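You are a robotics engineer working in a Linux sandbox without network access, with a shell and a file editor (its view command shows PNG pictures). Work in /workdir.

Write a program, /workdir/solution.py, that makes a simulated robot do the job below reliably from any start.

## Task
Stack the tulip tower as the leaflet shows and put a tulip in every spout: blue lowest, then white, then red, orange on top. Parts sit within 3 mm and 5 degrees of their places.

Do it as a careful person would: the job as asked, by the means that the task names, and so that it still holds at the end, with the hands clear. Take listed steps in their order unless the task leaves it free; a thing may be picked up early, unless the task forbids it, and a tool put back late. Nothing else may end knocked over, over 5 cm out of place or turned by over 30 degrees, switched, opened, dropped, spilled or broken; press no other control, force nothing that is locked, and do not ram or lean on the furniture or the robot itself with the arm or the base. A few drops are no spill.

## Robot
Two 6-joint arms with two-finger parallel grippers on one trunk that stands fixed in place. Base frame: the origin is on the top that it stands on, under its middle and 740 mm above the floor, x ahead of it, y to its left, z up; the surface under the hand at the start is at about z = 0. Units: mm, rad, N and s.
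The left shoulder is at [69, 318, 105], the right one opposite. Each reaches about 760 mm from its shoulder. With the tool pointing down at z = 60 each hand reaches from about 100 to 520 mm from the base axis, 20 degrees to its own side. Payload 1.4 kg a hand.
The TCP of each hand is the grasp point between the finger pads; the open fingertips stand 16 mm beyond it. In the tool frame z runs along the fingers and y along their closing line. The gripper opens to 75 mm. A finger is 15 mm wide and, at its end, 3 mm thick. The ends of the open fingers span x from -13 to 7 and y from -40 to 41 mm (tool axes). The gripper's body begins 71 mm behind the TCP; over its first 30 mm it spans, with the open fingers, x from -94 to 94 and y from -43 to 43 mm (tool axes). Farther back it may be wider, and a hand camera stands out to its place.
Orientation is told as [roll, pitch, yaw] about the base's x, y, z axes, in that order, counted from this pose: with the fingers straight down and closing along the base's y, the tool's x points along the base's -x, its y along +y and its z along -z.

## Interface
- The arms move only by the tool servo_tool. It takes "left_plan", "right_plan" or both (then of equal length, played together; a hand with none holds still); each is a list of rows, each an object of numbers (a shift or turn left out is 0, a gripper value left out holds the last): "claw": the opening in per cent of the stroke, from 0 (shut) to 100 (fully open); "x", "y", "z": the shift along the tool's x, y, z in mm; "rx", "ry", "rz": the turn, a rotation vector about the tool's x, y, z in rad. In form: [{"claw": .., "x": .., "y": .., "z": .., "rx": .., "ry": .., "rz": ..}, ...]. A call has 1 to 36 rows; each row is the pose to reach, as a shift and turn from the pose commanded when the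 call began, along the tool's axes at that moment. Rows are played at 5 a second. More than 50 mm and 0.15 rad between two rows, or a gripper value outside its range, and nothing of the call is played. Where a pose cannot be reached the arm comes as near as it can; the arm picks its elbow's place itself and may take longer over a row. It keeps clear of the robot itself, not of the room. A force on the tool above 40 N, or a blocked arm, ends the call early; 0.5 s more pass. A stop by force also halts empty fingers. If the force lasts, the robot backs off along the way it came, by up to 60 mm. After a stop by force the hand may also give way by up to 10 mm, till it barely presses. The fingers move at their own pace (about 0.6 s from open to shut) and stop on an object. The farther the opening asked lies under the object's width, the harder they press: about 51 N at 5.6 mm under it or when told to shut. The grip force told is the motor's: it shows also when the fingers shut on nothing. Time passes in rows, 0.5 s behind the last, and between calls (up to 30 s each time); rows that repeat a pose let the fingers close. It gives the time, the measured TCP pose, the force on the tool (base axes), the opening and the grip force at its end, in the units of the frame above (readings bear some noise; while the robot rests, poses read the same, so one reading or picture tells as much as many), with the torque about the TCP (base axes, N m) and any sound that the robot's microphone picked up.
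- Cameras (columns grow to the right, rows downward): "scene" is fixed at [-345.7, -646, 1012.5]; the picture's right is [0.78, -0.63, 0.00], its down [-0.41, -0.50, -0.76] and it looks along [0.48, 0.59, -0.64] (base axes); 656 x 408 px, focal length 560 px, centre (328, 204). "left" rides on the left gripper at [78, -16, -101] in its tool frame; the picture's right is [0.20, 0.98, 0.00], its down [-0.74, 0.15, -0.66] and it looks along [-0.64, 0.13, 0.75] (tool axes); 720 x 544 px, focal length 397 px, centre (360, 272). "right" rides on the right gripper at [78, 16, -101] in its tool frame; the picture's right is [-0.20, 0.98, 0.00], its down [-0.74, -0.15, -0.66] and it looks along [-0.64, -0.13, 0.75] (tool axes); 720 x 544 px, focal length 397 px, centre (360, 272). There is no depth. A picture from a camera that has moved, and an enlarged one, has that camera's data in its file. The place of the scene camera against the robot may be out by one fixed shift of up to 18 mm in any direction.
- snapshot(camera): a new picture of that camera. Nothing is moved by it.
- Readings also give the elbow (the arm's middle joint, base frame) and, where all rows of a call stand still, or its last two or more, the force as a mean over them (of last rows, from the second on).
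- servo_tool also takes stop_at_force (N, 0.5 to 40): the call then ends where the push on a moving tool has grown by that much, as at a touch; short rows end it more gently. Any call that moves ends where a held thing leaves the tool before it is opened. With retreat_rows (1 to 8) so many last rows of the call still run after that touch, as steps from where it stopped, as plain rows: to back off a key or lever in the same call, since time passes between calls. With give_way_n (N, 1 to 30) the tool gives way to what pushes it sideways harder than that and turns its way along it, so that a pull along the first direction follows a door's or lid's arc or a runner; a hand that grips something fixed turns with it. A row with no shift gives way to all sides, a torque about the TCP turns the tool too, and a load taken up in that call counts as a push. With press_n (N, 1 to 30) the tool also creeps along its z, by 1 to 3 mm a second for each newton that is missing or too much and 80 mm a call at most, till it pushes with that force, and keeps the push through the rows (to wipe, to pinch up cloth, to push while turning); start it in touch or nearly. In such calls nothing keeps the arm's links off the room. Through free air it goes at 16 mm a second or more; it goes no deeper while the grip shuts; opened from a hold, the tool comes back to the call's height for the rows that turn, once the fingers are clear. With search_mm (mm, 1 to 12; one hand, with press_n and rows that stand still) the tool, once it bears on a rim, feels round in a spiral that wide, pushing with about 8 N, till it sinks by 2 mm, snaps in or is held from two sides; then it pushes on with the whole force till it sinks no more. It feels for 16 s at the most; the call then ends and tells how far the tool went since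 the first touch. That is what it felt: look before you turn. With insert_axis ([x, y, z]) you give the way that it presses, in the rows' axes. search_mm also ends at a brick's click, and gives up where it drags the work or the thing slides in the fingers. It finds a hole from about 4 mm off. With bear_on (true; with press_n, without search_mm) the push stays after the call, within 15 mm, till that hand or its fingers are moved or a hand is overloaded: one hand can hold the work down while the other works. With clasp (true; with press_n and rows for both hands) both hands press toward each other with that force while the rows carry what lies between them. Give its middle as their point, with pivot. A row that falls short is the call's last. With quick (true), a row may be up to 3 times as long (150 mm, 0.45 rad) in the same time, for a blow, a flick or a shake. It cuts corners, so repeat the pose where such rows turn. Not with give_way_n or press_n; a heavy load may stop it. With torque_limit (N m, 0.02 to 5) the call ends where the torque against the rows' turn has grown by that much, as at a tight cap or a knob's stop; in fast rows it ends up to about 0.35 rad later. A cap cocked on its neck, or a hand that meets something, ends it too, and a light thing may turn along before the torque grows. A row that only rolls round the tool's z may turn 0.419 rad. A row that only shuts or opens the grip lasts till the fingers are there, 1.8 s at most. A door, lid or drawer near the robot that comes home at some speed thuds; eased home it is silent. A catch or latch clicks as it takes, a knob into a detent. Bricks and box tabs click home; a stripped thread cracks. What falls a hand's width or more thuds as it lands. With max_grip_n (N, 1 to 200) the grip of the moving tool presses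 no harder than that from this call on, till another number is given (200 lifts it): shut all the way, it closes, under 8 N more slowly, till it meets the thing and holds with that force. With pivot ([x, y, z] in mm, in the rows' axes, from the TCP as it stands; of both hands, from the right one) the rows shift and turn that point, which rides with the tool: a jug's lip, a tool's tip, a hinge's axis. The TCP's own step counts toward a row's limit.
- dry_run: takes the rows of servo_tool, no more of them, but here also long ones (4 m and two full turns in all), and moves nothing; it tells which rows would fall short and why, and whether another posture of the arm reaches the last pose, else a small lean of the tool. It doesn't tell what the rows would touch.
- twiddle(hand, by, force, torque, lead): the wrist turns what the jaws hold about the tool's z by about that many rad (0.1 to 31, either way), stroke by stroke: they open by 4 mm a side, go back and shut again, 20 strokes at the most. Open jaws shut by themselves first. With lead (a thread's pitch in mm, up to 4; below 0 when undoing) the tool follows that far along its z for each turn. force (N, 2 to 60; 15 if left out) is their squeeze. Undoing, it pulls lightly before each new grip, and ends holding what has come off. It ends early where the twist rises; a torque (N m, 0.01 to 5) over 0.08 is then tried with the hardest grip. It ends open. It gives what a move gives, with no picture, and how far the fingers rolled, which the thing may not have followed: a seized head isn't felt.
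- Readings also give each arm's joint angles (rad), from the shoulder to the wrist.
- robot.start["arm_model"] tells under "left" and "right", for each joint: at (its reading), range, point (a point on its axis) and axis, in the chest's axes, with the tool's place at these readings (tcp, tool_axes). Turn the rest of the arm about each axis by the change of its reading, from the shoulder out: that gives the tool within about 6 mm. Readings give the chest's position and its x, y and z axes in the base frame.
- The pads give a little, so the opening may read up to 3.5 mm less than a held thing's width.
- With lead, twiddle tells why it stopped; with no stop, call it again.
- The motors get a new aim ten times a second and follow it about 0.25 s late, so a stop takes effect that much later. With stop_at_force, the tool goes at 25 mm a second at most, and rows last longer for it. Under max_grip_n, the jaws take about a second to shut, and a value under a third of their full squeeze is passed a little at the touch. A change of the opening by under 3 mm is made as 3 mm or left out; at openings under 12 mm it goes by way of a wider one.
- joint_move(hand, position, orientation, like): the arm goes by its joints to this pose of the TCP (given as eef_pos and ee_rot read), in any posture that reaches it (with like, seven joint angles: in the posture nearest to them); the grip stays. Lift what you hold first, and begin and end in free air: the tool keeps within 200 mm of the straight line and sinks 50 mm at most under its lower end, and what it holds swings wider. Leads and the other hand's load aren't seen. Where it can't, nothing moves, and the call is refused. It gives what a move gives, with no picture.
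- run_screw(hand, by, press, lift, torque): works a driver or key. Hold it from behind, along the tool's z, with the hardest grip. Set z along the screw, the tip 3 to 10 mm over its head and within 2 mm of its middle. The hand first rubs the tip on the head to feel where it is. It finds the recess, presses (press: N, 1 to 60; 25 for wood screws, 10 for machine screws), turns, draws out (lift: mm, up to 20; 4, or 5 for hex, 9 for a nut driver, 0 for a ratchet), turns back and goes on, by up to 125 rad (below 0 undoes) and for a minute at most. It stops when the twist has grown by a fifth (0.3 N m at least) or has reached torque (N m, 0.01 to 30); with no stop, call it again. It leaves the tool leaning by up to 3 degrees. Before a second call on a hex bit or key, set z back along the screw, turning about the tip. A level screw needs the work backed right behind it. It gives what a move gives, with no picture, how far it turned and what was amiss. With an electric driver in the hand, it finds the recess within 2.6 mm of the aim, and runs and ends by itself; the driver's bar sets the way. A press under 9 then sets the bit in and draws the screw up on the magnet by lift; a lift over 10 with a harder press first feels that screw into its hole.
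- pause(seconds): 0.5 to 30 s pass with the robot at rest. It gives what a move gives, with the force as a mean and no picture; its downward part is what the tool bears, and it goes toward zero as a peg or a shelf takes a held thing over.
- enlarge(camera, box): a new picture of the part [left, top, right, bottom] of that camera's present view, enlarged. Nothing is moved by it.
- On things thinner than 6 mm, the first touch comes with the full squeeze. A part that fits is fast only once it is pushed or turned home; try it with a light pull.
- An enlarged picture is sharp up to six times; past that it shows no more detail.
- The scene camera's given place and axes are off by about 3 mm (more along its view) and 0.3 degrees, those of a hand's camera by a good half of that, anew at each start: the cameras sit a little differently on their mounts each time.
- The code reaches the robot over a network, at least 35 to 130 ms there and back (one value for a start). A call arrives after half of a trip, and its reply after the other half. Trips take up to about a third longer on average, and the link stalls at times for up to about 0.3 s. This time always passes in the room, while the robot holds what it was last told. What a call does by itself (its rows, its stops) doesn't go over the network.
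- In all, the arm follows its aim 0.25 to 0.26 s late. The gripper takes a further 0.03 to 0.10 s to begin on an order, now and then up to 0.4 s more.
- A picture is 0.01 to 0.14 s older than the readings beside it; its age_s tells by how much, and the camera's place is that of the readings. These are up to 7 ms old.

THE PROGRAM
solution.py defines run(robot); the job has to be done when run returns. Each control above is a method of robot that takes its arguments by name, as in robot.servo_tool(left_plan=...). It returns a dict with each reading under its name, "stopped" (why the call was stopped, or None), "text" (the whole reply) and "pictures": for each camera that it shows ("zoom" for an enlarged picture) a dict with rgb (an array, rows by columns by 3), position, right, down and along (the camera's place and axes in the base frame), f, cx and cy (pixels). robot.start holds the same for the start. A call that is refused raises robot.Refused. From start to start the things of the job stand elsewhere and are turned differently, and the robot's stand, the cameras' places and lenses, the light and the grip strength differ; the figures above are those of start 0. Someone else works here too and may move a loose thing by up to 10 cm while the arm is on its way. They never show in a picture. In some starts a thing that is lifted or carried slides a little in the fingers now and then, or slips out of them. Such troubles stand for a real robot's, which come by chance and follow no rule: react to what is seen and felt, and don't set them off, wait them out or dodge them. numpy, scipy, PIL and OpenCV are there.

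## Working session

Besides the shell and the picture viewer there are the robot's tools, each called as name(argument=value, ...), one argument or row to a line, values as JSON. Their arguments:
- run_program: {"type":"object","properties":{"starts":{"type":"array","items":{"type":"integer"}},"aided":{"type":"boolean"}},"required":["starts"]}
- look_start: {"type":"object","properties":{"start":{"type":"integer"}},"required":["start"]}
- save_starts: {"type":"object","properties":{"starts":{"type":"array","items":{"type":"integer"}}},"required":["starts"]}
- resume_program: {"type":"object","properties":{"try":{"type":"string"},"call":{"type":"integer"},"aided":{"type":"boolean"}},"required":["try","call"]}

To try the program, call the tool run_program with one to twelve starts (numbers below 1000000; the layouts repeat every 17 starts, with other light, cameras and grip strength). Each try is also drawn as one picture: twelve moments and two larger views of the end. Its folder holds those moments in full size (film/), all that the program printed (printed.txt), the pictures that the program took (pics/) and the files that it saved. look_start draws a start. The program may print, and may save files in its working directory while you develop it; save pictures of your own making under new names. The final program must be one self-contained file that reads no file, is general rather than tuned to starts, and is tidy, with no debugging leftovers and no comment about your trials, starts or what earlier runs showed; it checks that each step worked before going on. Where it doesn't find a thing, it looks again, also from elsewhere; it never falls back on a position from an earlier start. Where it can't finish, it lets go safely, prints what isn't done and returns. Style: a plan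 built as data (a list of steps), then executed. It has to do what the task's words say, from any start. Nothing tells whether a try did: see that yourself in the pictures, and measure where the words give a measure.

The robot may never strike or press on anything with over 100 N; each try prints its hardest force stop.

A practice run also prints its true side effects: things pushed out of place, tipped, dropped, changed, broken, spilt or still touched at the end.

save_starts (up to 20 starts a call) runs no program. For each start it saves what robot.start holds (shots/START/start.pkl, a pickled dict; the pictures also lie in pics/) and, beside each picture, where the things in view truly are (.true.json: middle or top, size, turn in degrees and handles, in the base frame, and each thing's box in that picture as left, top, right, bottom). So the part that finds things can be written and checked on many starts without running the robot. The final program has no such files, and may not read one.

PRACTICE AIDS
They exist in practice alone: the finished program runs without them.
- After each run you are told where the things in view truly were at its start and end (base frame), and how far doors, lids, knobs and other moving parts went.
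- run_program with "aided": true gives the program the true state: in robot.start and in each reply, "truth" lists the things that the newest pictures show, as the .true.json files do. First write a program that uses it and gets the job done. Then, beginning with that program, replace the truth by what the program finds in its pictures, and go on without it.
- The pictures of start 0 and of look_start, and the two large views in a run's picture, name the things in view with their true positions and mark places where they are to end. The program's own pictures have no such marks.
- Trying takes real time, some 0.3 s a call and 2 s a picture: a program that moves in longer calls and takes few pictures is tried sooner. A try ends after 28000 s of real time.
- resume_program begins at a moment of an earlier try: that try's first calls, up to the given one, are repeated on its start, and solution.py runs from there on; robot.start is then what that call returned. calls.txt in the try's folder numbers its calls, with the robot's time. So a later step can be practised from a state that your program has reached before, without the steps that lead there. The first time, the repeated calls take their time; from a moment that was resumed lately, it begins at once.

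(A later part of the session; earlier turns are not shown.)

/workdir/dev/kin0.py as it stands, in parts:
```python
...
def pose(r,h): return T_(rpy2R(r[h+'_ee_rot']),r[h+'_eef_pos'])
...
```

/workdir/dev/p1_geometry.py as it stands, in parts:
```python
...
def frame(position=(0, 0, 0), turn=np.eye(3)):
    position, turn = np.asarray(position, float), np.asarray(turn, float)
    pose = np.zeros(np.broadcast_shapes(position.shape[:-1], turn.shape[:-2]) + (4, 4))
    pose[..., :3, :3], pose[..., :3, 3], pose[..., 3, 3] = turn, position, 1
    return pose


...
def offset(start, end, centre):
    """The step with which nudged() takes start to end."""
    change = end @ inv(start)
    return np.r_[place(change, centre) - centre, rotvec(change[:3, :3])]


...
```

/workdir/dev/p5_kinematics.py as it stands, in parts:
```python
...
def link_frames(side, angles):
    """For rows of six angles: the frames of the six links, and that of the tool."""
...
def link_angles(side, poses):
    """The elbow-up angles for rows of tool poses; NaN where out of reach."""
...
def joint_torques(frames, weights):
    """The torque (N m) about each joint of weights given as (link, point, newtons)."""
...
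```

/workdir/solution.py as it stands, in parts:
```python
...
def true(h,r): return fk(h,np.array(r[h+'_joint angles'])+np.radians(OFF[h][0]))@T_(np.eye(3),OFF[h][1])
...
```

```bash
cd /workdir; cat dev/p5_kinematics.py dev/dv.py dev/kin0.py; cat mont.py
```

```text
# ---------------------------------------------------------------- the arms' build

SIDES = {"left": 1, "right": -1}
JOINTS = [0, 1, 3, 4, 5, 6]
SHOULDER = np.array([60, 300, 105.0])
UPPER_ARM, FOREARM, WRIST = 264.0, np.array([245, 0, 60.0]), 74.0
LINK_STEPS = np.array([(0, 0, 0), (20, 0, 0), (0, 0, UPPER_ARM), FOREARM, (WRIST, 0, 0), (0, 0, 0)])
LINK_AXES = [2, 1, 1, 1, 2, 0]
TOOL = frame((166.3, 0, -44), rot(EY * np.pi / 2))
JOINT_ZERO = np.array([0, 0, np.pi / 2, 0, np.pi / 2, 0])
OPEN_GAP = 75.0


def joint_signs(side):
    """From the joint readings to angles about the links' own axes."""
    return np.array([-side, 1, 1, 1, side, -side])


def link_frames(side, angles):
    """For rows of six angles: the frames of the six links, and that of the tool."""
    angles = np.atleast_2d(angles)
    pose, frames = frame(SHOULDER * [1, side, 1]), []
    for k, axis in enumerate(LINK_AXES):
        i, j = (axis + 1) % 3, (axis + 2) % 3
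        step = np.tile(frame(LINK_STEPS[k]), (len(angles), 1, 1))
        step[:, i, i] = step[:, j, j] = np.cos(angles[:, k])
        step[:, j, i], step[:, i, j] = np.sin(angles[:, k]), -np.sin(angles[:, k])
        pose = pose @ step
        frames.append(pose)
    return np.stack(frames + [pose @ TOOL], 1)


def link_angles(side, poses):
    """The elbow-up angles for rows of tool poses; NaN where out of reach."""
    wrist = np.reshape(poses, (-1, 4, 4)) @ inv(TOOL)
    x, y, z = (wrist[:, :3, 3] - SHOULDER * [1, side, 1]).T
    swing = np.arctan2(y, x)
    turn = rot(-swing[:, None] * EZ) @ wrist[:, :3, :3]
    pitch, yaw = np.arctan2(-turn[:, 2, 0], turn[:, 0, 0]), np.arcsin(np.clip(turn[:, 1, 0], -1, 1))
    roll = np.arctan2(-turn[:, 1, 2], turn[:, 1, 1])
    out, up = np.hypot(x, y) - LINK_STEPS[1, 0] - WRIST * np.cos(pitch), z + WRIST * np.sin(pitch)
    length = norm(FOREARM)
    cos = (out ** 2 + up ** 2 - UPPER_ARM ** 2 - length ** 2) / (2 * UPPER_ARM * length)
    bend = np.arccos(np.where(abs(cos) <= 1, cos, np.nan))
    shoulder = np.arctan2(out, up) - np.arctan2(length * np.sin(bend), UPPER_ARM + length * np.cos(bend))
    elbow = bend + np.arctan2(FOREARM[2], FOREARM[0]) - np.pi / 2
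    return np.stack([swing, shoulder, elbow, pitch - shoulder - elbow, yaw, roll], 1)


def joint_torques(frames, weights):
    """The torque (N m) about each joint of weights given as (link, point, newtons)."""
    torques = np.zeros((len(frames), 6))
    for link, point, newtons in weights:
        where = frames[:, link, :3] @ np.r_[point, 1]
        for k, axis in enumerate(LINK_AXES[:link + 1]):
            moment = np.cross(where - frames[:, k, :3, 3], -newtons * EZ)
            torques[:, k] += np.sum(moment * frames[:, k, :3, axis], 1) / 1000
    return torques


ARM_WEIGHTS = [(1, (0, 0, 150), 12), (2, (125, 0, 55), 9), (3, (60, 0, 20), 4), (6, (-35, 0, -120), 11)]


def plain_shape(boxes=(), rods=()):
    """A dark shape from boxes (low, high) and rods (start, end, radius); the rods are its beads."""
    shape = Shape()
    for low, high in boxes:
        shape.box(low, high, BLACK, bevel=None)
    for start, end, radius in rods:
        length = norm(np.subtract(end, start))
        shape.lathe(along(start, np.subtract(end, start)), [(-0.5 * radius, radius, BLACK),
                                                            (length + 0.5 * radius, radius, BLACK)], outlined=False)
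        shape.string(start, end, radius * 1.08)
    return shape


def finger_shape():
    """One finger, its pad at y = 0 and its back toward +y."""
    shape = Shape()
    rows = [(16, -4, 2.5), (-17, -35, 7), (-36, -53, 14.5), (-52, -80, 21), (-56, -94, 21), (-68, -94, 21)]
    for pair in zip(rows, rows[1:]):
        shape.hull([(x, y, z) for z, back, thick in pair for x in (back, 7) for y in (0, thick)], BLACK)
    heights, backs, thicks = np.array(rows[::-1]).T
    for z in (14, 7, -1, -10, -20, -32, -45, -58):
        back, radius = np.interp(z, heights, backs), np.interp(z, heights, thicks) / 2
        shape.string((back + radius, radius, z), (7 - radius, radius, z), radius, max(2.2 * radius, 8))
    return shape.done()


def hand_shape(side):
    camera = np.array([88, -17 * side, -110])
    shape = plain_shape([((-94, -40, -88), (8, 40, -66)), (camera - (13, 13, 14), camera + (13, 13, 14))],
                        [((-43, 0, -104), (-43, 0, -175), 29), ((-18, -4 * side, -122), (72, -14 * side, -114), 5)])
    for y in (-28, -9, 9, 28):
        shape.string((-82, y, -77), (-4, y, -77), 14, 20)
    shape.string((-80, 0, -98), (-80, 0, -98), 18)
    shape.string(camera, camera, 17)
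    return shape.done()


FINGER, MIRRORED = finger_shape(), np.diag([1.0, -1, 1, 1])
HANDS = {side: hand_shape(side) for side in SIDES.values()}
LINKS = {1: plain_shape(rods=[((0, 0, 70), (0, 0, 190), 36), ((0, -22, 264), (0, 22, 264), 38)]).done(),
         2: plain_shape(rods=[((20, 0, 45), (225, 0, 60), 35)]).done(),
         3: plain_shape(rods=[((0, 0, 0), (45, 0, 10), 36), ((74, 0, 35), (74, 0, 72), 31)]).done()}
PEDESTAL = plain_shape([((-45, -48, -105), (55, 48, 40)), ((-42, -100, -105), (36, 100, -101))]).done()
MAST = plain_shape(rods=[((0, 0, 0), (0, 0, 35), 50), ((0, 0, 60), (-230, 0, 560), 30)]).done()


def arm_shapes(side, frames, gap):
    """The arm's shapes at their poses, for one row of link frames."""
    tool = frames[6]
    return ([(shape, frames[link]) for link, shape in LINKS.items()] + [(HANDS[side], tool)]
            + [(FINGER, tool @ frame(EY * gap / 2)), (FINGER, tool @ MIRRORED @ frame(EY * gap / 2))])
import glob,pickle,json,time,sys
from PIL import Image
for f in sorted(glob.glob('/workdir/dev/p[0-9]*_*.py')): exec(compile(open(f).read(),f,'exec'))
np.set_printoptions(precision=2,suppress=True,linewidth=200)
def draw(view,items,others=(),sc=1,gain=1):
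    im=cv2.resize(np.clip(view.rgb*gain,0,255).astype(np.uint8),None,fx=sc,fy=sc,interpolation=cv2.INTER_CUBIC)
    S=Solids(list(items)+list(others))
    for sh,po in items:
        e=Edges(view,sh,po,S,3000)
        for p,w in zip(e.pixels,e.weights):
            cv2.circle(im,tuple(np.rint(((p+.5)*sc-.5)*16).astype(int)),12,(0,255,0) if w>.5 else (255,0,255),-1,cv2.LINE_AA,4)
    return im
def sheet(ims,out='/tmp/a.png',cols=3,scale=1):
    ims=[cv2.resize(i,None,fx=scale,fy=scale,interpolation=cv2.INTER_AREA) for i in ims]
    h=max(i.shape[0] for i in ims);w=max(i.shape[1] for i in ims);rows=(len(ims)+cols-1)//cols
    W=np.zeros((h*rows,w*cols,3),np.uint8)
    for k,i in enumerate(ims): W[k//cols*h:k//cols*h+i.shape[0],k%cols*w:k%cols*w+i.shape[1]]=i
    Image.fromarray(W).save(out)

def wire(view,items,im=None,gain=1):
    im=np.clip(255*(view.rgb/255)**gain,0,255).astype(np.uint8).copy() if im is None else im
    for sh,po in items:
        for c in sh.corners:
            P=place(po,c)
            if ((P-view.eye)@view.pose[:3,2]).min()<5: continue
            cv2.polylines(im,[cv2.convexHull(np.rint(view.project(P)).astype(np.int32))],True,(0,255,0),1)
    return im
import numpy as np, pickle, time
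from scipy.spatial.transform import Rotation as Ro
np.set_printoptions(precision=3,suppress=True,linewidth=200)
R0=np.diag([-1.,1,-1])
def rpy2R(r): return Ro.from_euler('xyz',r).as_matrix()@R0
def R2rpy(R): return Ro.from_matrix(R@R0).as_euler('xyz')
def rv(v): return Ro.from_rotvec(v).as_matrix()
def T_(R,p):
    T=np.eye(4);T[:3,:3]=R;T[:3,3]=p;return T
def pose(r,h): return T_(rpy2R(r[h+'_ee_rot']),r[h+'_eef_pos'])
SG={'left':1,'right':-1}
def fk(h,q):
    s=SG[h]
    a1=-s*q[0]; R=rv([0,0,a1]); p=np.array([60,300*s,105.])+R@[20,0,0]
    R=R@rv([0,q[1],0]); p=p+R@[0,0,264]
    R=R@rv([0,q[3]-np.pi/2,0]); p=p+R@[245,0,60]
    R=R@rv([0,q[4],0]); p=p+R@[74,0,0]
    R=R@rv([0,0,s*(q[5]-np.pi/2)])@rv([-s*q[6],0,0]); p=p+R@[166.3,0,-44]
    return T_(R@np.array([[0,0,1],[0,1,0],[-1,0,0.]]),p)
LO=np.array([-2.583,-1.536,0,.035,-1.536,.035,-2.059]);HI=np.array([3.019,2.059,0,3.054,1.536,3.107,2.059])
def ik(h,T):
    s=SG[h];R=T[:3,:3];W=T[:3,3]-R@[44,0,166.3]-[60,300*s,105.]
    a1=np.arctan2(W[1],W[0]);Ra=rv([0,0,-a1])@R@np.array([[0,0,1],[0,1,0],[-1,0,0.]]).T
    pit,yaw,rol=Ro.from_matrix(Ra).as_euler('YZX')
    r=np.hypot(W[0],W[1])-20-74*np.cos(pit);z=W[2]+74*np.sin(pit)
    L2=np.hypot(245,60);d=np.hypot(r,z);c=(d*d-264**2-L2**2)/(2*264*L2)
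    if abs(c)>1: return None
    e=np.arccos(c);q2=np.arctan2(r,z)-np.arctan2(L2*np.sin(e),264+L2*np.cos(e))
    q4=e+np.arctan2(60,245)
    q=np.array([-s*a1,q2,0,q4,pit-q2-q4+np.pi/2,np.pi/2+s*yaw,-s*rol])
    if (q<LO).any() or (q>HI).any(): return None
    return q
def toolR(yaw=0,tilt=0,az=None):
    az=yaw if az is None else az
    return rv(np.array([np.sin(az),-np.cos(az),0])*tilt)@rv([0,0,yaw])@R0
def jm(robot,h,T):
    q=ik(h,T)
    if q is None: print('no ik',T[:3,3]);return None
    return robot.joint_move(hand=h,position=[float(x) for x in T[:3,3]],orientation=[float(x) for x in R2rpy(T[:3,:3])],like=[float(x) for x in q])
def err(A,B):
    return (B[:3,3]-A[:3,3]).round(1),np.degrees(Ro.from_matrix(B[:3,:3]@A[:3,:3].T).as_rotvec()).round(2)
def unit(v): v=np.asarray(v,float);return v/np.linalg.norm(v)
def camT(p): return T_(np.array([p['right'],p['down'],p['along']]).T,p['position'])
def proj(p,X):
    c=(np.asarray(X,float)-p['position'])@np.array([p['right'],p['down'],p['along']]).T
    return c[...,:2]/c[...,2:]*p['f']+[p['cx'],p['cy']]
def mount(start,h): return np.linalg.inv(pose(start,h))@camT(start['pictures'][h])
def look(h,M,X,D,az,el):
    d=np.array([np.cos(az)*np.cos(el),np.sin(az)*np.cos(el),-np.sin(el)])
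    a=np.radians(20);ax=M[:3,:3]@[0,-np.sin(a),np.cos(a)]
    R=Ro.align_vectors([d,[-np.sin(az),np.cos(az),0]],[ax,[0,1,0]],weights=[np.inf,1])[0].as_matrix()
    return T_(R,np.asarray(X)-D*d-R@M[:3,3])
def zoomon(robot,cam,pic,X,size):
    u=proj(pic,X);H,W=pic['rgb'].shape[:2];hh=max(size*pic['f']/np.linalg.norm(np.asarray(X)-pic['position'])/2,H/12);w=hh*W/H
    u=np.clip(u,[w,hh],[W-w,H-hh])
    return robot.enlarge(camera=cam,box=[int(u[0]-w),int(u[1]-hh),int(u[0]+w),int(u[1]+hh)])
def servo(robot,h,C,Ts,claw=None,**kw):
    rows=[]
    for T in Ts:
        D=np.linalg.inv(C)@T;v=Ro.from_matrix(D[:3,:3]).as_rotvec()
        row=dict(zip(['x','y','z','rx','ry','rz'],map(float,[*D[:3,3],*v])))
        if claw is not None: row['claw']=claw
        rows.append(row)
    return robot.servo_tool(**{h+'_plan':rows},**kw)
def slim(r): return {k:v for k,v in r.items() if k not in('text','pictures')}
import sys
from PIL import Image
def mont(files,out,cols=2,scale=1.0):
    ims=[Image.open(f).convert('RGB') for f in files]
    ims=[i.resize((int(i.width*scale),int(i.height*scale)),Image.LANCZOS) for i in ims]
    w=max(i.width for i in ims);h=max(i.height for i in ims)
    rows=(len(ims)+cols-1)//cols
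    W=Image.new('RGB',(w*cols,h*rows))
    for k,i in enumerate(ims): W.paste(i,((k%cols)*w,(k//cols)*h))
    W.save(out)
if __name__=='__main__':
    mont(sys.argv[4:],sys.argv[1],int(sys.argv[2]),float(sys.argv[3]))
```

```bash
cd /workdir; cat dev/err1.py dev/err2.py; cat solution.py | tail -60; ls shots/0 shots/0/pics; cat shots/0/pics/*scene*.true.json | head -c 2500
```

```text
from dv import *
import kin0
SH={'large':tier_shape(58,42,40.8),'medium':tier_shape(50,37.5,33.5),'small':tier_shape(42,30.5,27),'plinth':plinth_shape(),'spire':spire_shape()}
POSE={'plinth':([290,150],-90),'large':([140,34],-172),'medium':([432,218],-9),'small':([513,347],-11),'spire':([331,260],34)}
s=int(sys.argv[1]);L,M=pickle.load(open(f'../runs/009_start{s}/log.pkl','rb'))
B={n:Body(frame([*p,0],rot(EZ*a*DEG)),spread([.3,.3,.1],[.05,.05,.3]),SH[n]) for n,(p,a) in POSE.items()}
cam=Body(camera_pose(L[0][4]),spread(10,.3),pivot=np.zeros(3))
V=[(View(l[4],cam),[B[l[0]]]) for l in L[:5]]
sup=fit(V,search=25,blurs=(8,6,4,3,2,2,1.5,1.5));print([round(x.share,2) for x in sup.values()],offset(camera_pose(L[0][4]),cam.pose,cam.centre)*[1,1,1,57,57,57])
for n,b in B.items(): print(n,b.pose[:3,3],np.degrees(rotvec(b.pose[:3,:3])));b.doubt=None
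out=[];t=time.time();prev=None
for l in L[7:]:
    h=l[1];p=l[4];C=camera_pose(p)
    start=C if l[0]=='pose' or prev is None else prev@C
    cam=Body(start,spread(8,3),pivot=inv(M[h])[:3,3]);v=View(p,cam)
    sup=fit([(v,list(B.values()))],search=35 if l[0]=='pose' or prev is None else 0,blurs=(8,6,6,4,4,3,2,2,1.5,1.5) if l[0]=='pose' or prev is None else (4,3,2,1.5,1.5))
    q=sum(x.share*x.count for x in sup.values())/sum(x.count for x in sup.values())
    if l[0]!='pose': prev=cam.pose@inv(C)
    out.append((l[0],h,l[2],l[3],cam.pose@inv(M[h]),q))
print(time.time()-t)
pickle.dump(out,open(f'err{s}.pkl','wb'))
for h in ('left','right'):
    E=[o for o in out if o[0]=='pose' and o[1]==h]
    D=np.array([offset(np.eye(4),inv(kin0.pose(o[3],h))@o[4],np.zeros(3))*[1,1,1,57.3,57.3,57.3] for o in E])
    print(h,np.round([o[5] for o in E],2));print(np.median(D,0),D.std(0))
    if h=='left' and s==0: print(D[:10])
from dv import *
import kin0
from scipy.optimize import least_squares
J=[0,1,3,4,5,6]
def height(h,q):
    T=kin0.fk(h,q)
    e=np.array([0,0,264*np.cos(q[1])]);w=place(T,[-44,0,-166.3]);p=w[2]+74*np.sin(q[1]+q[3]+q[4]-np.pi/2)
    return np.array([place(T,[-35,0,-110])[2]*.8+w[2]*.4+p*.4+(p+e[2])/2*1.+e[2]*1.2])*9.81e-3
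def grav(h,q):
    return np.array([-(height(h,q+np.eye(7)[j]*1e-4)-height(h,q))[0]/1e-4 for j in J])
for s in (0,17):
  out=pickle.load(open(f'err{s}.pkl','rb'))
  for h in ('left','right'):
    E=[o for o in out if o[0]=='pose' and o[1]==h]
    Q=[kin0.ik(h,kin0.pose(o[3],h)) for o in E];Q=[q if q is not None else np.array(o[3][h+'_joint angles']) for q,o in zip(Q,E)]
    G=[grav(h,q) for q in Q];S=[np.tanh((kin0.ik(h,o[2])-q)[J]/.004) for o,q in zip(E,Q)]
    for mode in ('off','off+mount','+grav','+grav+sign'):
        def res(x):
            r=[]
            for o,q,g,sg in zip(E,Q,G,S):
                qq=q.copy();qq[J]+=x[:6]+x[12:18]*g*('grav' in mode)+x[18:24]*sg*('sign' in mode)
                T=kin0.fk(h,qq)@frame(x[6:9],rot(x[9:12])) if mode!='off' else kin0.fk(h,qq)
                r.append(offset(T,o[4],T[:3,3])*[1,1,1,200,200,200])
            return np.r_[np.ravel(r),x[:6]/.1,x[6:9]/3,x[9:12]/.005,x[12:]/.05]
        f=least_squares(res,np.zeros(24),loss='soft_l1');r=f.fun[:6*len(E)].reshape(-1,6)*[1,1,1,.2865,.2865,.2865];x=f.x
        print(s,h,mode,'rms',np.sqrt((r**2).mean(0)).round(2))
        if mode in('off+mount','+grav+sign'): print('    off deg',(x[:6]/DEG).round(2),'mount',x[6:9].round(1),(x[9:12]/DEG).round(2),*(['\n    comp mrad/Nm',(x[12:18]*1e3).round(1),'sign',(x[18:]*1e3).round(1)] if 'sign' in mode else []))
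  for j in J:
    E=[o for o in out if o[0]==f'j{j}']
    d=np.array([(kin0.ik('left',o[4])-o[3]['left_joint angles'])[j] if kin0.ik('left',o[4]) is not None else np.nan for o in E])
    m=np.array([o[3]['left_joint angles'][j] for o in E])
    if s==0: print(j,((m-m[4])*1e3).round().astype(int),'\n  ',((d-d[0])*1e3).round())
    for T in Ts:
        D=np.linalg.inv(C)@T;v=Ro.from_matrix(D[:3,:3]).as_rotvec()
        row=dict(zip(['x','y','z','rx','ry','rz'],map(float,[*D[:3,3],*v])))
        if claw is not None: row['claw']=claw
        rows.append(row)
    return robot.servo_tool(**{h+'_plan':rows},**kw)
def slim(r): return {k:v for k,v in r.items() if k not in('text','pictures')}
OFF={'left':([1.05,-2.41,0,3.13,-3.65,.81,4.11],[0,0,-10]),'right':([.11,.46,0,.04,.96,1.54,-.39],[-2,1,2])}
def cmd(h,T):
    q=ik(h,T@T_(np.eye(3),-np.array(OFF[h][1])))
    if q is None: return None
    q=q-np.radians(OFF[h][0])
    return None if (q<LO).any() or (q>HI).any() else fk(h,q)
def true(h,r): return fk(h,np.array(r[h+'_joint angles'])+np.radians(OFF[h][0]))@T_(np.eye(3),OFF[h][1])
def run(robot):
    log=[];rng=np.random.default_rng(1);sc=robot.start['pictures']['scene'];C={}
    def go(h,T):
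        c=cmd(h,T);r=jm(robot,h,c);C[h]=c;return robot.pause(seconds=.5)
    def line(h,T,n,claw=None,**kw):
        c=cmd(h,T);a=C[h];d=Ro.from_matrix(c[:3,:3]@a[:3,:3].T).as_rotvec()
        Ts=[T_(rv(d*s)@a[:3,:3],a[:3,3]*(1-s)+c[:3,3]*s) for s in list(np.linspace(0,1,n+1)[1:])+[1,1]]
        r=servo(robot,h,a,Ts,claw,**kw);C[h]=c;print(r['stopped'],r[h+'_finger_gap'],r[h+'_gripper_force'],err(T,true(h,r)));return r
    go('left',T_(toolR(1.,.6),[230,560,230]))
    h='right'
    for name,ax,claw in [('side',[0,1,0],100),('back',[-1,0,0],100),('back',[-1,0,0],30),('side',[0,-1,0],30),('end',[0,0,1],100)]:
        for it in range(20000):
            p=rng.uniform([150,-600,220],[480,-100,420]);d=unit(sc['position']-p)
            R=rv(d*rng.uniform(-3.2,3.2))@Ro.align_vectors([d],[ax])[0].as_matrix();T=T_(R,p+R@[0,0,60])
            if cmd(h,T) is not None and T[2,3]>200 and (T@[90,0,-100,1])[2]>170 and (abs(proj(sc,p)-[328,204])<[250,130]).all(): break
        else: print('none',name);continue
        try: go(h,T)
        except robot.Refused as e: print(e);continue
        r=line(h,T,3,claw)
        log.append((name,h,true(h,r),slim(r),zoomon(robot,'scene',sc,(T@[0,0,-100,1])[:3],330)['pictures']['zoom']))
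        log.append(('own',h,true(h,r),slim(r),robot.snapshot(camera=h)['pictures'][h]))
        log.append(('all',h,true(h,r),slim(r),robot.snapshot(camera='scene')['pictures']['scene']))
    MR=mount(robot.start,'right')
    def show(name,X,size):
        for az,el in [(1.2,.0),(1.7,-.2),(1.45,.35)]:
            T=look('right',MR,X,300,az,el)
            if cmd('right',T) is None: print('no',az);continue
            try: r=go('right',T)
            except robot.Refused as e: print(e);continue
            pic=dict(zip(['right','down','along','position'],(true('right',r)@MR)[:3].T),f=397,cx=360,cy=272,rgb=np.zeros((544,720)))
            z=zoomon(robot,'right',pic,X,size)['pictures']['zoom'];z['true']=true('right',r)@MR
            log.append((name,'left',true('left',r),slim(r),z))
        log.append((name+'own','left',true('left',r),slim(r),robot.snapshot(camera='left')['pictures']['left']))
        go('right',T_(toolR(0,.8),[350,-300,300]))
    go('right',T_(toolR(0,.8),[350,-300,300]))
    h='left'
    for name,p,yaw,tilt,claw in [('medium',[432,218,42],-9,.45,100),('large',[140,34,42],-82,.3,100),('tulip',[341,435,106],28,.5,60)]:
        G=T_(toolR(np.radians(yaw),tilt),p);up=T_(np.eye(3),[0,0,100])
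        go(h,T_(toolR(np.radians(yaw),.7),[p[0],p[1],250]));line(h,up@G,8,claw);r=line(h,G,10)
        log.append((name+'own','left',true('left',r),slim(r),robot.snapshot(camera='left')['pictures']['left']))
        line(h,G,5,0);line(h,up@G,10);line(h,T_(toolR(np.radians(yaw),.7),[p[0],p[1],260]),6)
        S=T_(toolR(-.3,.7),[380,230,300]);go(h,S)
        show(name,(S@([0,0,10,1] if name!='tulip' else [20,0,35,1]))[:3],170)
        if name=='tulip': break
        go(h,T_(toolR(np.radians(yaw),.7),[p[0],p[1],250]));line(h,up@G,8);line(h,G,12);line(h,G,4,100);line(h,up@G,8);line(h,T_(toolR(np.radians(yaw),.7),[p[0],p[1],260]),6)
    pickle.dump((log,{h:mount(robot.start,h) for h in SG}),open('log.pkl','wb'))
shots/0:
pics
start.pkl

shots/0/pics:
000_left.json
000_left.png
000_left.true.json
000_right.json
000_right.png
000_right.true.json
000_scene.json
000_scene.png
000_scene.true.json
{"time_s": 0.0, "things": [{"name": "large tower tier", "centre": [140.0, 34.0, 29.0], "size": [104.0, 104.0, 58.0], "yaw": -172.0, "tilt": 0, "foot_top_z": [0.0, 58.0], "box": [275, 278, 337, 326]}, {"name": "medium tower tier", "centre": [432.0, 218.0, 29.0], "size": [96.0, 96.0, 58.0], "yaw": -9.0, "tilt": 0, "foot_top_z": [0.0, 58.0], "box": [327, 192, 373, 225]}, {"name": "small tower tier", "centre": [513.0, 347.0, 29.0], "size": [88.0, 88.0, 58.0], "yaw": -11.0, "tilt": 0, "foot_top_z": [0.0, 58.0], "box": [323, 162, 361, 188]}, {"name": "tower spire", "centre": [331.0, 260.0, 35.0], "size": [33.0, 33.0, 70.0], "yaw": 34.0, "tilt": 0, "foot_top_z": [0.0, 70.0], "box": [303, 204, 319, 229]}, {"name": "blue wooden tulip", "centre": [198.0, 406.0, 66.0], "size": [25.0, 24.0, 115.0], "yaw": -60.0, "tilt": 2, "foot_top_z": [8.0, 124.0], "box": [232, 180, 242, 211]}, {"name": "blue wooden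 tulip", "centre": [273.0, -85.0, 66.0], "size": [25.0, 24.0, 115.0], "yaw": -77.0, "tilt": 2, "foot_top_z": [8.0, 124.0], "box": [381, 274, 393, 308]}, {"name": "blue wooden tulip", "centre": [301.0, 412.0, 66.0], "size": [25.0, 24.0, 115.0], "yaw": -60.0, "tilt": 2, "foot_top_z": [8.0, 124.0], "box": [263, 165, 273, 195]}, {"name": "blue wooden tulip", "centre": [238.0, -140.0, 66.0], "size": [25.0, 24.0, 115.0], "yaw": -77.0, "tilt": 2, "foot_top_z": [8.0, 124.0], "box": [387, 297, 400, 331]}, {"name": "white wooden tulip", "centre": [261.0, 389.0, 66.0], "size": [25.0, 24.0, 115.0], "yaw": -60.0, "tilt": 2, "foot_top_z": [8.0, 124.0], "box": [255, 174, 265, 205]}, {"name": "white wooden tulip", "centre": [183.0, -105.0, 66.0], "size": [25.0, 24.0, 115.0], "yaw": -77.0, "tilt": 2, "foot_top_z": [8.0, 124.0], "box": [357, 300, 369, 334]}, {"name": "white wooden tulip", "centre": [318.0, 475.0, 66.0], "size": [25.0, 24.0, 115.0], "yaw": -60.0, "tilt": 2, "foot_top_z": [8.0, 124.0], "box": [256, 152, 265, 175]}, {"name": "white wooden tulip", "centre": [328.0, -119.0, 66.0], "size": [25.0, 24.0, 115.0], "yaw": -77.0, "tilt": 2, "foot_top_z": [8.0, 124.0], "box": [410, 271, 422, 305]}, {"name": "red wooden tulip", "centre": [278.0, 452.0, 66.0], "size": [25.0, 24.0, 115.0], "yaw": -60.0, "tilt": 2, "foot_top_z": [8.0, 124.0], "box": [248, 161, 257, 192]}, {"name": "red wooden tulip", "centre": [189.0, -151.0, 66.0], "size": [25.0, 24.0, 115.0], "yaw": -77.0, "tilt": 2, "foot_top_z": [8.0, 124.0], "box": [373, 314, 386, 345]}, {"name": "red wooden tulip", "centre": [341.0, 
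```

View /workdir/start0/pics/000_scene.png

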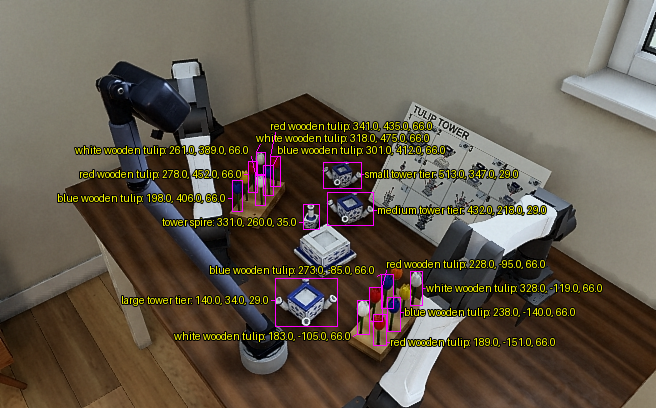

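```bash
cd /workdir/dev; export OMP_NUM_THREADS=1 OPENBLAS_NUM_THREADS=1; python - <<'E'
import pickle
s=pickle.load(open('../shots/0/start.pkl','rb'))
for k,v in s.items():
    if k not in('pictures','text'): print(k,v if k!='arm_model' else v['left'])
print({k:(v if k!='rgb' else v.shape) for k,v in s['pictures']['left'].items()})
E
sed -i 's/from dv import \*/from dv import */' err2.py; timeout 300 python err2.py 2>&1 | grep -v "^[0-9] \[" | head -60
```

```text
stopped None
time_s 0.0
left_eef_pos [187.9, 629.5, 109.4]
left_ee_rot [0.003, 0.001, 0.017]
left_wrist_force [0.2, 0.7, 0.4]
left_ft_torque [0.02, 0.01, -0.02]
left_finger_gap 75.0
left_gripper_force 0.0
left_joint angles [-1.089, 0.386, 0.0, 1.426, 1.328, 1.574, -1.073]
left_elbow [115.0, 406.1, 350.0]
right_eef_pos [397.7, -294.4, 122.0]
right_ee_rot [0.012, 0.021, -0.003]
right_wrist_force [-0.9, 0.3, 0.2]
right_ft_torque [0.03, -0.02, -0.01]
right_finger_gap 75.0
right_gripper_force 0.0
right_joint angles [0.009, 0.45, 0.0, 1.286, 1.426, 1.559, 0.012]
right_elbow [194.8, -298.9, 343.0]
chest position [0.0, 0.0, 104.8]
chest axes [[1.0, 0.0, 0.0], [0.0, 1.0, 0.0], [0.0, 0.0, 1.0]]
arm_model {'at': [-1.08926, 0.38572, 0.0, 1.42576, 1.3275, 1.57446, -1.0725], 'range': [[-2.58309, 3.01942], [-1.53589, 2.05949], [0.0, 0.0], [0.03491, 3.05433], [-1.53589, 1.53589], [0.03491, 3.10669], [-2.05949, 2.05949]], 'point': [[60.0, 300.0, -40.9], [69.3, 317.7, 0.0], [69.3, 317.7, 0.0], [115.3, 405.8, 244.6], [232.1, 629.3, 244.5], [250.5, 664.5, 170.6], [232.1, 629.6, 135.2]], 'axis': [[0.0, 0.0, -1.0], [-0.8863, 0.4631, 0.0], [0.0, 0.0, 0.0], [-0.8863, 0.4631, 0.0], [-0.8863, 0.4631, 0.0], [0.4631, 0.8863, 0.0026], [0.0021, -0.004, 1.0]], 'slides': [False, False, False, False, False, False, False], 'tcp': [187.8, 629.4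, 4.3], 'tool_axes': [[-0.9999, -0.0167, 0.0021], [-0.0167, 0.9999, 0.0041], [-0.0021, 0.004, -1.0]]}
{'position': array([110.3, 611.5, 210.9]), 'right': array([-0.2214,  0.9752,  0.0038]), 'down': array([0.7376, 0.1649, 0.6548]), 'along': array([ 0.6379,  0.1478, -0.7558]), 'f': 397.0, 'cx': 360.0, 'cy': 272.0, 'age_s': 0.047, 'rgb': (544, 720, 3)}
0 left off rms [2.34 2.68 3.79 0.29 0.39 0.2 ]
0 left off+mount rms [1.3  1.49 3.76 0.25 0.31 0.19]
    off deg [ 1.05 -2.41  3.13 -3.65  0.81  4.11] mount [ 1.6 -0.5 -9.9] [-0.28 -0.34 -0.  ]
0 left +grav rms [0.93 1.59 2.2  0.18 0.36 0.2 ]
0 left +grav+sign rms [0.9  1.35 1.78 0.19 0.35 0.15]
    off deg [ 1.03 -2.9  -1.8  -4.12  0.72  4.11] mount [  0.9  -0.5 -10.3] [-0.32 -0.35 -0.  ] 
    comp mrad/Nm [ 0.   3.2 17.7 20.9 18.4  0.8] sign [-2.2 -1.6 -5.3 -1.3 -1.9 -0.6]
0 right off rms [2.56 1.43 1.73 0.27 0.21 0.26]
0 right off+mount rms [0.91 0.8  1.3  0.14 0.12 0.21]
    off deg [ 0.11  0.46  0.04  0.96  1.54 -0.39] mount [-3.4  1.5  1.7] [ 0.18  0.3  -0.01]
0 right +grav rms [0.83 0.7  1.07 0.16 0.12 0.22]
0 right +grav+sign rms [0.72 0.61 1.08 0.15 0.13 0.16]
    off deg [ 0.08  0.48 -2.93  1.36  1.55 -0.44] mount [-2.7  1.7  2.9] [ 0.2   0.32 -0.01] 
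    comp mrad/Nm [  0.    0.3   8.   -2.6 -13.6  -9.3] sign [-2.5 -0.5  0.8  0.6 -1.3 -2. ]
   [ 0. -5. -6. -4. -4. -4. -3. -2. -2. -2.  2.  3.  2.  2.  1. -3.]
   [ 0. -2. -2. -4. -3. -3. -5. -4. -4. -3. -3. -2. -2. -1. -3. -3.]
   [ 0. -1. -2. -1. -1. -1.  1.  2.  1.  2.  2.  1.  1.  5.  2.  2.]
   [ 0. -1. -0.  1. -1. -2. -3. -4. -2. -2. -2.  1. -1.  1.  0. -1.]
   [ 0. -1. -3. -3. -3. -2. -4. -4. -2. -0.  1.  1.  1.  2.  1. -3.]
   [ 0. -3. -3. -3. -2. -3. -4. -3. -3. -2. -1. -1. -0. -1. -1. -3.]
17 left off rms [2.44 2.3  3.57 0.25 0.35 0.17]
17 left off+mount rms [1.42 1.34 3.56 0.25 0.34 0.15]
    off deg [ 1.19 -2.67  3.48 -3.86  0.95  4.61] mount [ 2.2  0.6 -6.9] [-0.24  0.03 -0.01]
17 left +grav rms [1.04 1.39 1.92 0.23 0.38 0.16]
17 left +grav+sign rms [1.   1.23 1.64 0.21 0.36 0.12]
    off deg [ 1.2  -3.16 -0.63 -4.24  0.87  4.62] mount [ 1.6  0.6 -6.9] [-0.31  0.   -0.01] 
    comp mrad/Nm [-0.   3.5 14.6 19.9 14.2 -2. ] sign [-1.7 -2.2 -4.9 -1.6 -2.4 -1.1]
17 right off rms [1.66 1.63 1.94 0.24 0.22 0.27]
17 right off+mount rms [1.   0.92 1.54 0.18 0.12 0.24]
    off deg [ 0.22  0.63 -0.12  1.    1.63 -0.36] mount [-1.3 -0.3  3.5] [0.16 0.39 0.  ]
17 right +grav rms [0.93 0.79 1.24 0.2  0.12 0.25]
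17 right +grav+sign rms [0.81 0.73 1.27 0.2  0.13 0.18]
    off deg [ 0.18  0.83 -2.78  1.27  1.66 -0.39] mount [-0.5  0.   4.3] [ 0.2   0.45 -0.  ] 
    comp mrad/Nm [  0.   -0.1   7.3  -2.6 -23.2 -18.2] sign [-2.3 -0.1  0.5  0.6 -1.4 -2.2]
```

```bash
cd /workdir/dev; export OMP_NUM_THREADS=1 OPENBLAS_NUM_THREADS=1; python - <<'E'
import pickle,glob,json,numpy as np
for d in sorted(glob.glob('../shots/*'),key=lambda d:int(d.split('/')[-1])):
    s=pickle.load(open(d+'/start.pkl','rb'));t=json.load(open(d+'/pics/000_scene.true.json'))['things']
    p=s['pictures']['scene']
    print(d[9:],int(d[9:])%17,s['chest position'],s['arm_model']['left']['point'][0],[x['foot_top_z'][0] for x in t[:4]],p['position'],p['f'],s['left_eef_pos'],s['right_eef_pos'])
E
cat > err3.py <<'E'
from dv import *
import kin0
def model(side,q,way,th,use):
    fr=link_frames(side,q);tau=joint_torques(fr,ARM_WEIGHTS)[0]-np.array([0,7,5,1.5,0,0])
    u=q-np.array([0,.3,-.3,.7,0,0])
    b=th[:,0:6]+th[:,6:12]*u+th[:,12:18]*tau+th[:,18:24]*way+th[:,24:30]*u*u
    T=link_frames(side,q+b)[:,6]
    return frame(th[:,30:33],rot(th[:,33:36]))@T@frame(th[:,36:39],rot(th[:,39:42]))
for name,sig in [('base',(0,0,0)),('gain',(.01,0,0)),('gain2',(.02,0,.01)),('grav',(0,.01,0)),('all',(.01,.01,.005)),('all2',(.02,.005,.01))]:
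  res=[];TH=[]
  for s in (0,17):
    out=pickle.load(open(f'err{s}.pkl','rb'))
    for h in ('left','right'):
        side=SIDES[h];E=[o for o in out if o[0]=='pose' and o[1]==h]
        sd=np.r_[[.05]*6,[sig[0]]*6,[sig[1]]*6,[.003]*6,[sig[2]]*6,5,5,5,[.004]*3,4,4,4,[.005]*3]+1e-9
        th=np.zeros(42);R=np.r_[[1.]*3,[.003]*3]
        for it in range(3):
            A=[];b=[]
            for o in E:
                q=link_angles(side,kin0.pose(o[3],h))[0];way=np.tanh((link_angles(side,o[2])[0]-q)/.004)
                T=model(side,q,way,th+np.r_[np.zeros((1,42)),np.eye(42)*1e-5],None)
                A.append(np.array([offset(T[0],t,T[0,:3,3]) for t in T[1:]]).T*1e5/R[:,None]);b.append(offset(T[0],o[4],T[0,:3,3])/R)
            A=np.array(A);b=np.array(b);N=np.einsum('nij,nik->jk',A,A)+np.diag(sd**-2)
            th=th+np.linalg.solve(N,np.einsum('nij,ni->j',A,b)-th/sd**2)
        C=np.linalg.inv(N)
        loo=np.array([np.linalg.solve(np.eye(6)-a@C@a.T,r) for a,r in zip(A,b)])*R*[1,1,1,57.3,57.3,57.3]
        res.append(np.sqrt((loo**2).mean(0)));TH.append(th)
  print(name,np.array(res).round(2).tolist())
  if name in('gain2','all'):
    for th in TH: print('   ',(th[:6]/DEG).round(1),(th[6:12]*1e3).round(),(th[12:18]*1e3).round(),(th[18:24]*1e3).round(1),(th[24:30]*1e3).round(),th[30:33].round(1),th[36:39].round(1),(th[39:]/DEG).round(1))
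E
python err3.py
```

```text
0 0 [0.0, 0.0, 104.8] [60.0, 300.0, -40.9] [0.0, 0.0, 0.0, 0.0] [-345.7 -646.  1012.5] 560.5 [187.9, 629.5, 109.4] [397.7, -294.4, 122.0]
1 1 [0.0, -0.0, 104.7] [60.0, 300.0, -40.9] [0.0, 0.0, 0.0, 0.0] [-15.1 473.1 911.4] 525.6 [387.8, 220.3, 128.8] [233.8, -502.5, 123.7]
2 2 [-0.0, -0.1, 105.2] [60.0, 300.0, -40.9] [0.0, 0.0, 0.0, 0.0] [-486.4 -646.7 1503.8] 560.5 [397.4, 293.9, 114.1] [397.8, -294.6, 121.6]
3 3 [-0.1, -0.0, 105.1] [60.0, 300.0, -40.9] [0.0, 0.0, 0.0, 0.0] [-277.5 -610.2 1152.4] 560.5 [397.2, 294.7, 106.8] [388.4, -219.4, 121.1]
6 6 [0.0, 0.0, 105.2] [60.0, 300.0, -40.9] [0.0, 0.0, 0.0, 0.0] [-367.8 1090.  1521.4] 560.5 [206.6, 622.1, 110.0] [397.4, -294.6, 123.5]
7 7 [0.0, -0.0, 105.0] [60.0, 300.0, -40.9] [0.0, 0.0, -21.0, 0.0] [-456.1  968.1 1046.7] 560.5 [397.4, 294.1, 114.2] [397.3, -295.5, 121.8]
8 8 [0.0, -0.0, 105.0] [60.0, 300.0, -40.9] [0.0, 0.0, 0.0, 0.0] [  10.3  147.  1098.3] 444.4 [397.3, 294.4, 114.0] [397.7, -295.3, 121.6]
9 9 [0.0, -0.1, 104.9] [60.0, 300.0, -40.9] [0.0, 0.0, 0.0, 0.0] [-155.1 -249.3  891.3] 476.0 [197.9, 623.2, 119.5] [306.0, -295.4, 125.2]
12 12 [0.0, 0.0, 105.0] [60.0, 300.0, -40.9] [0.0, 0.0, 0.0, 0.0] [-275.3  798.6 1176.2] 560.5 [186.1, 629.3, 108.8] [398.3, -294.9, 122.0]
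14 14 [0.0, -0.2, 105.0] [60.0, 300.0, -40.9] [0.0, 0.0, 0.0, 0.0] [-126.4  246.7  915.1] 449.9 [397.8, 294.8, 114.5] [202.3, -523.3, 119.9]
15 15 [-0.1, -0.1, 104.9] [60.0, 300.0, -40.9] [0.0, 0.0, 0.0, 0.0] [ 35.4 888.4 626.7] 439.5 [397.7, 294.1, 114.4] [397.9, -294.6, 122.0]
17 0 [-0.1, 0.1, 105.1] [60.0, 300.0, -40.9] [0.0, 0.0, 0.0, 0.0] [  20.1  216.7 1113.7] 452.2 [189.1, 626.3, 116.5] [397.9, -294.2, 121.9]
18 1 [-0.0, 0.0, 105.0] [60.0, 300.0, -40.9] [0.0, 0.0, 0.0, 0.0] [-300.4  697.  1072.6] 560.5 [387.7, 220.4, 129.2] [234.1, -502.8, 120.7]
22 5 [-0.0, 0.0, 104.9] [60.0, 300.0, -40.9] [0.0, 0.0, 0.0, 0.0] [-223.9 -312.8  810.2] 541.9 [193.4, 528.2, 114.8] [398.3, -296.0, 122.3]
24 7 [0.3, 0.1, 105.1] [60.0, 300.0, -40.9] [0.0, 0.0, -21.0, 0.0] [-310.3  717.4  843. ] 488.4 [397.5, 293.9, 114.6] [397.2, -295.1, 122.2]
27 10 [-0.0, -0.1, 105.0] [60.0, 300.0, -40.9] [0.0, 0.0, 0.0, 0.0] [-339.3  639.5 1032.5] 560.5 [402.3, 296.4, 125.7] [221.9, -509.7, 124.5]
28 11 [-0.1, -0.1, 105.0] [60.0, 300.0, -40.9] [0.0, 0.0, 0.0, 0.0] [-77.1  14.1 621.7] 331.5 [398.1, 293.6, 118.7] [397.6, -294.3, 125.3]
38 4 [0.0, -0.0, 105.1] [60.0, 300.0, -40.9] [0.0, 0.0, 0.0, 0.0] [-183.1 -413.8  737.9] 540.0 [187.1, 628.3, 110.5] [398.1, -295.4, 122.2]
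41 7 [0.1, -0.1, 105.2] [60.0, 300.0, -40.9] [0.0, 0.0, -21.0, 0.0] [ -46.   -87.4 1107.3] 337.8 [397.3, 294.4, 114.0] [397.5, -295.2, 122.0]
47 13 [-0.1, 0.0, 104.8] [60.0, 300.0, -40.9] [0.0, 0.0, 0.0, 0.0] [-9.000e-01 -3.681e+02  9.392e+02] 416.5 [193.8, 620.7, 109.2] [397.5, -295.1, 122.2]
55 4 [0.0, -0.1, 105.0] [60.0, 300.0, -40.9] [0.0, 0.0, 0.0, 0.0] [ -25.5 -489.6 1241.4] 560.5 [184.0, 624.7, 119.6] [397.9, -295.4, 121.9]
67 16 [0.0, -0.0, 104.9] [60.0, 300.0, -40.9] [0.0, 0.0, 0.0, 0.0] [ -77. -373.  925.] 546.2 [190.6, 623.6, 109.3] [398.1, -295.3, 122.1]
84 16 [-0.2, 0.1, 105.1] [60.0, 300.0, -40.9] [0.0, 0.0, 0.0, 0.0] [ -95.1 -535.2  751.7] 527.7 [188.4, 621.6, 102.3] [398.1, -295.5, 122.0]
base [[0.81, 0.56, 0.61, 0.29, 0.25, 0.13], [0.58, 0.52, 0.58, 0.11, 0.1, 0.1], [0.78, 0.59, 0.51, 0.29, 0.25, 0.12], [0.54, 0.68, 0.56, 0.15, 0.1, 0.11]]
gain [[0.71, 0.63, 0.52, 0.23, 0.19, 0.12], [0.58, 0.55, 0.56, 0.1, 0.1, 0.1], [0.76, 0.58, 0.44, 0.22, 0.2, 0.12], [0.52, 0.74, 0.54, 0.13, 0.1, 0.11]]
gain2 [[0.73, 0.6, 0.44, 0.18, 0.16, 0.12], [0.61, 0.55, 0.57, 0.1, 0.1, 0.11], [0.78, 0.56, 0.4, 0.18, 0.16, 0.12], [0.59, 0.73, 0.56, 0.13, 0.11, 0.11]]
    [-0.8 -0.   0.4 -2.3  0.5 -3.8] [ -5.  -9.  -2. -11.  -7.   1.] [ 0. -0.  0.  0.  0. -0.] [-2.5 -0.7 -0.4 -0.  -1.1 -0.8] [  1. -15.  -3.  -3.  -2.   1.] [-8.9  4.6 -2.2] [ 0.3 -0.7 -3. ] [-0.2 -0.2 -0. ]
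    [-0.1 -0.1  0.7  1.2 -1.1 -0.3] [-4.  2. -3. -5. -3. -0.] [ 0.  0.  0. -0. -0. -0.] [-2.8 -1.  -0.1 -0.2 -1.1 -1.5] [ 3. -2.  2. -1.  2.  0.] [ 4.3  2.5 -1.4] [-2.1  1.9  2.2] [ 0.   0.1 -0. ]
    [-0.7 -0.3  0.6 -2.5  0.7 -4.1] [-3. -8. -2. -9. -6.  0.] [ 0. -0.  0. -0.  0. -0.] [-2.1 -1.2 -0.5 -0.4 -1.6 -0.9] [  1. -15.  -2.  -3.  -6.   1.] [-9.3  3.2 -2. ] [1.2 0.6 0.6] [-0.1  0.1 -0. ]
    [ 0.1 -0.2  0.9  1.3 -1.1 -0.1] [-3. -2. -7. -7. -2. -1.] [-0.  0.  0. -0. -0. -0.] [-2.9 -0.7  0.3  0.1 -1.2 -1.5] [ 2. -3.  2. -1.  5. -0.] [ 6.5  2.7 -3. ] [0.1 0.5 3. ] [ 0.   0.2 -0. ]
grav [[0.73, 0.62, 0.59, 0.2, 0.19, 0.13], [0.58, 0.54, 0.56, 0.1, 0.1, 0.1], [0.76, 0.57, 0.51, 0.19, 0.19, 0.11], [0.52, 0.72, 0.6, 0.14, 0.1, 0.11]]
all [[0.71, 0.61, 0.48, 0.19, 0.16, 0.12], [0.6, 0.54, 0.57, 0.1, 0.09, 0.11], [0.76, 0.55, 0.45, 0.18, 0.16, 0.11], [0.56, 0.72, 0.57, 0.13, 0.1, 0.11]]
    [-0.8  0.1  0.3 -2.5  0.5 -3.8] [-4.  3. -3. -5. -3.  1.] [ 0. -1.  5.  1.  7. -2.] [-2.5 -0.7 -0.5 -0.2 -1.2 -0.8] [ 1. -9. -3. -2. -1.  1.] [-8.7  4.4 -2.8] [ 0.4 -0.6 -3.2] [-0.2 -0.2 -0. ]
    [-0.1 -0.1  0.6  1.2 -1.1 -0.3] [-2.  0. -4. -1. -3. -0.] [-0.  0.  3.  1. -0. -1.] [-2.8 -1.  -0.2 -0.3 -1.1 -1.5] [ 2. -1.  1. -0.  1.  0.] [ 4.1  2.3 -1.6] [-2.1  1.9  2.1] [ 0.   0.1 -0. ]
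    [-0.7 -0.3  0.2 -2.6  0.7 -4.1] [-3.  2. -2. -4. -3.  0.] [-0. -0.  6. -2.  3. -3.] [-2.2 -1.1 -0.6 -0.5 -1.6 -1. ] [ 0. -8. -2. -1. -2.  1.] [-9.   3.1 -3.9] [1.2 0.6 0.2] [-0.1  0.2 -0. ]
    [ 0.1 -0.1  0.6  1.2 -1.1 -0.1] [-2.  0. -7. -2. -2. -1.] [-0. -0.  4.  0. -2. -1.] [-2.9 -0.7 -0.  -0.1 -1.2 -1.5] [ 2. -1.  1. -0.  3. -0.] [ 6.3  2.5 -3.3] [0.  0.5 2.8] [ 0.   0.3 -0. ]
all2 [[0.74, 0.6, 0.46, 0.18, 0.15, 0.12], [0.62, 0.54, 0.57, 0.1, 0.1, 0.11], [0.78, 0.55, 0.43, 0.18, 0.16, 0.12], [0.61, 0.72, 0.58, 0.12, 0.11, 0.11]]
```

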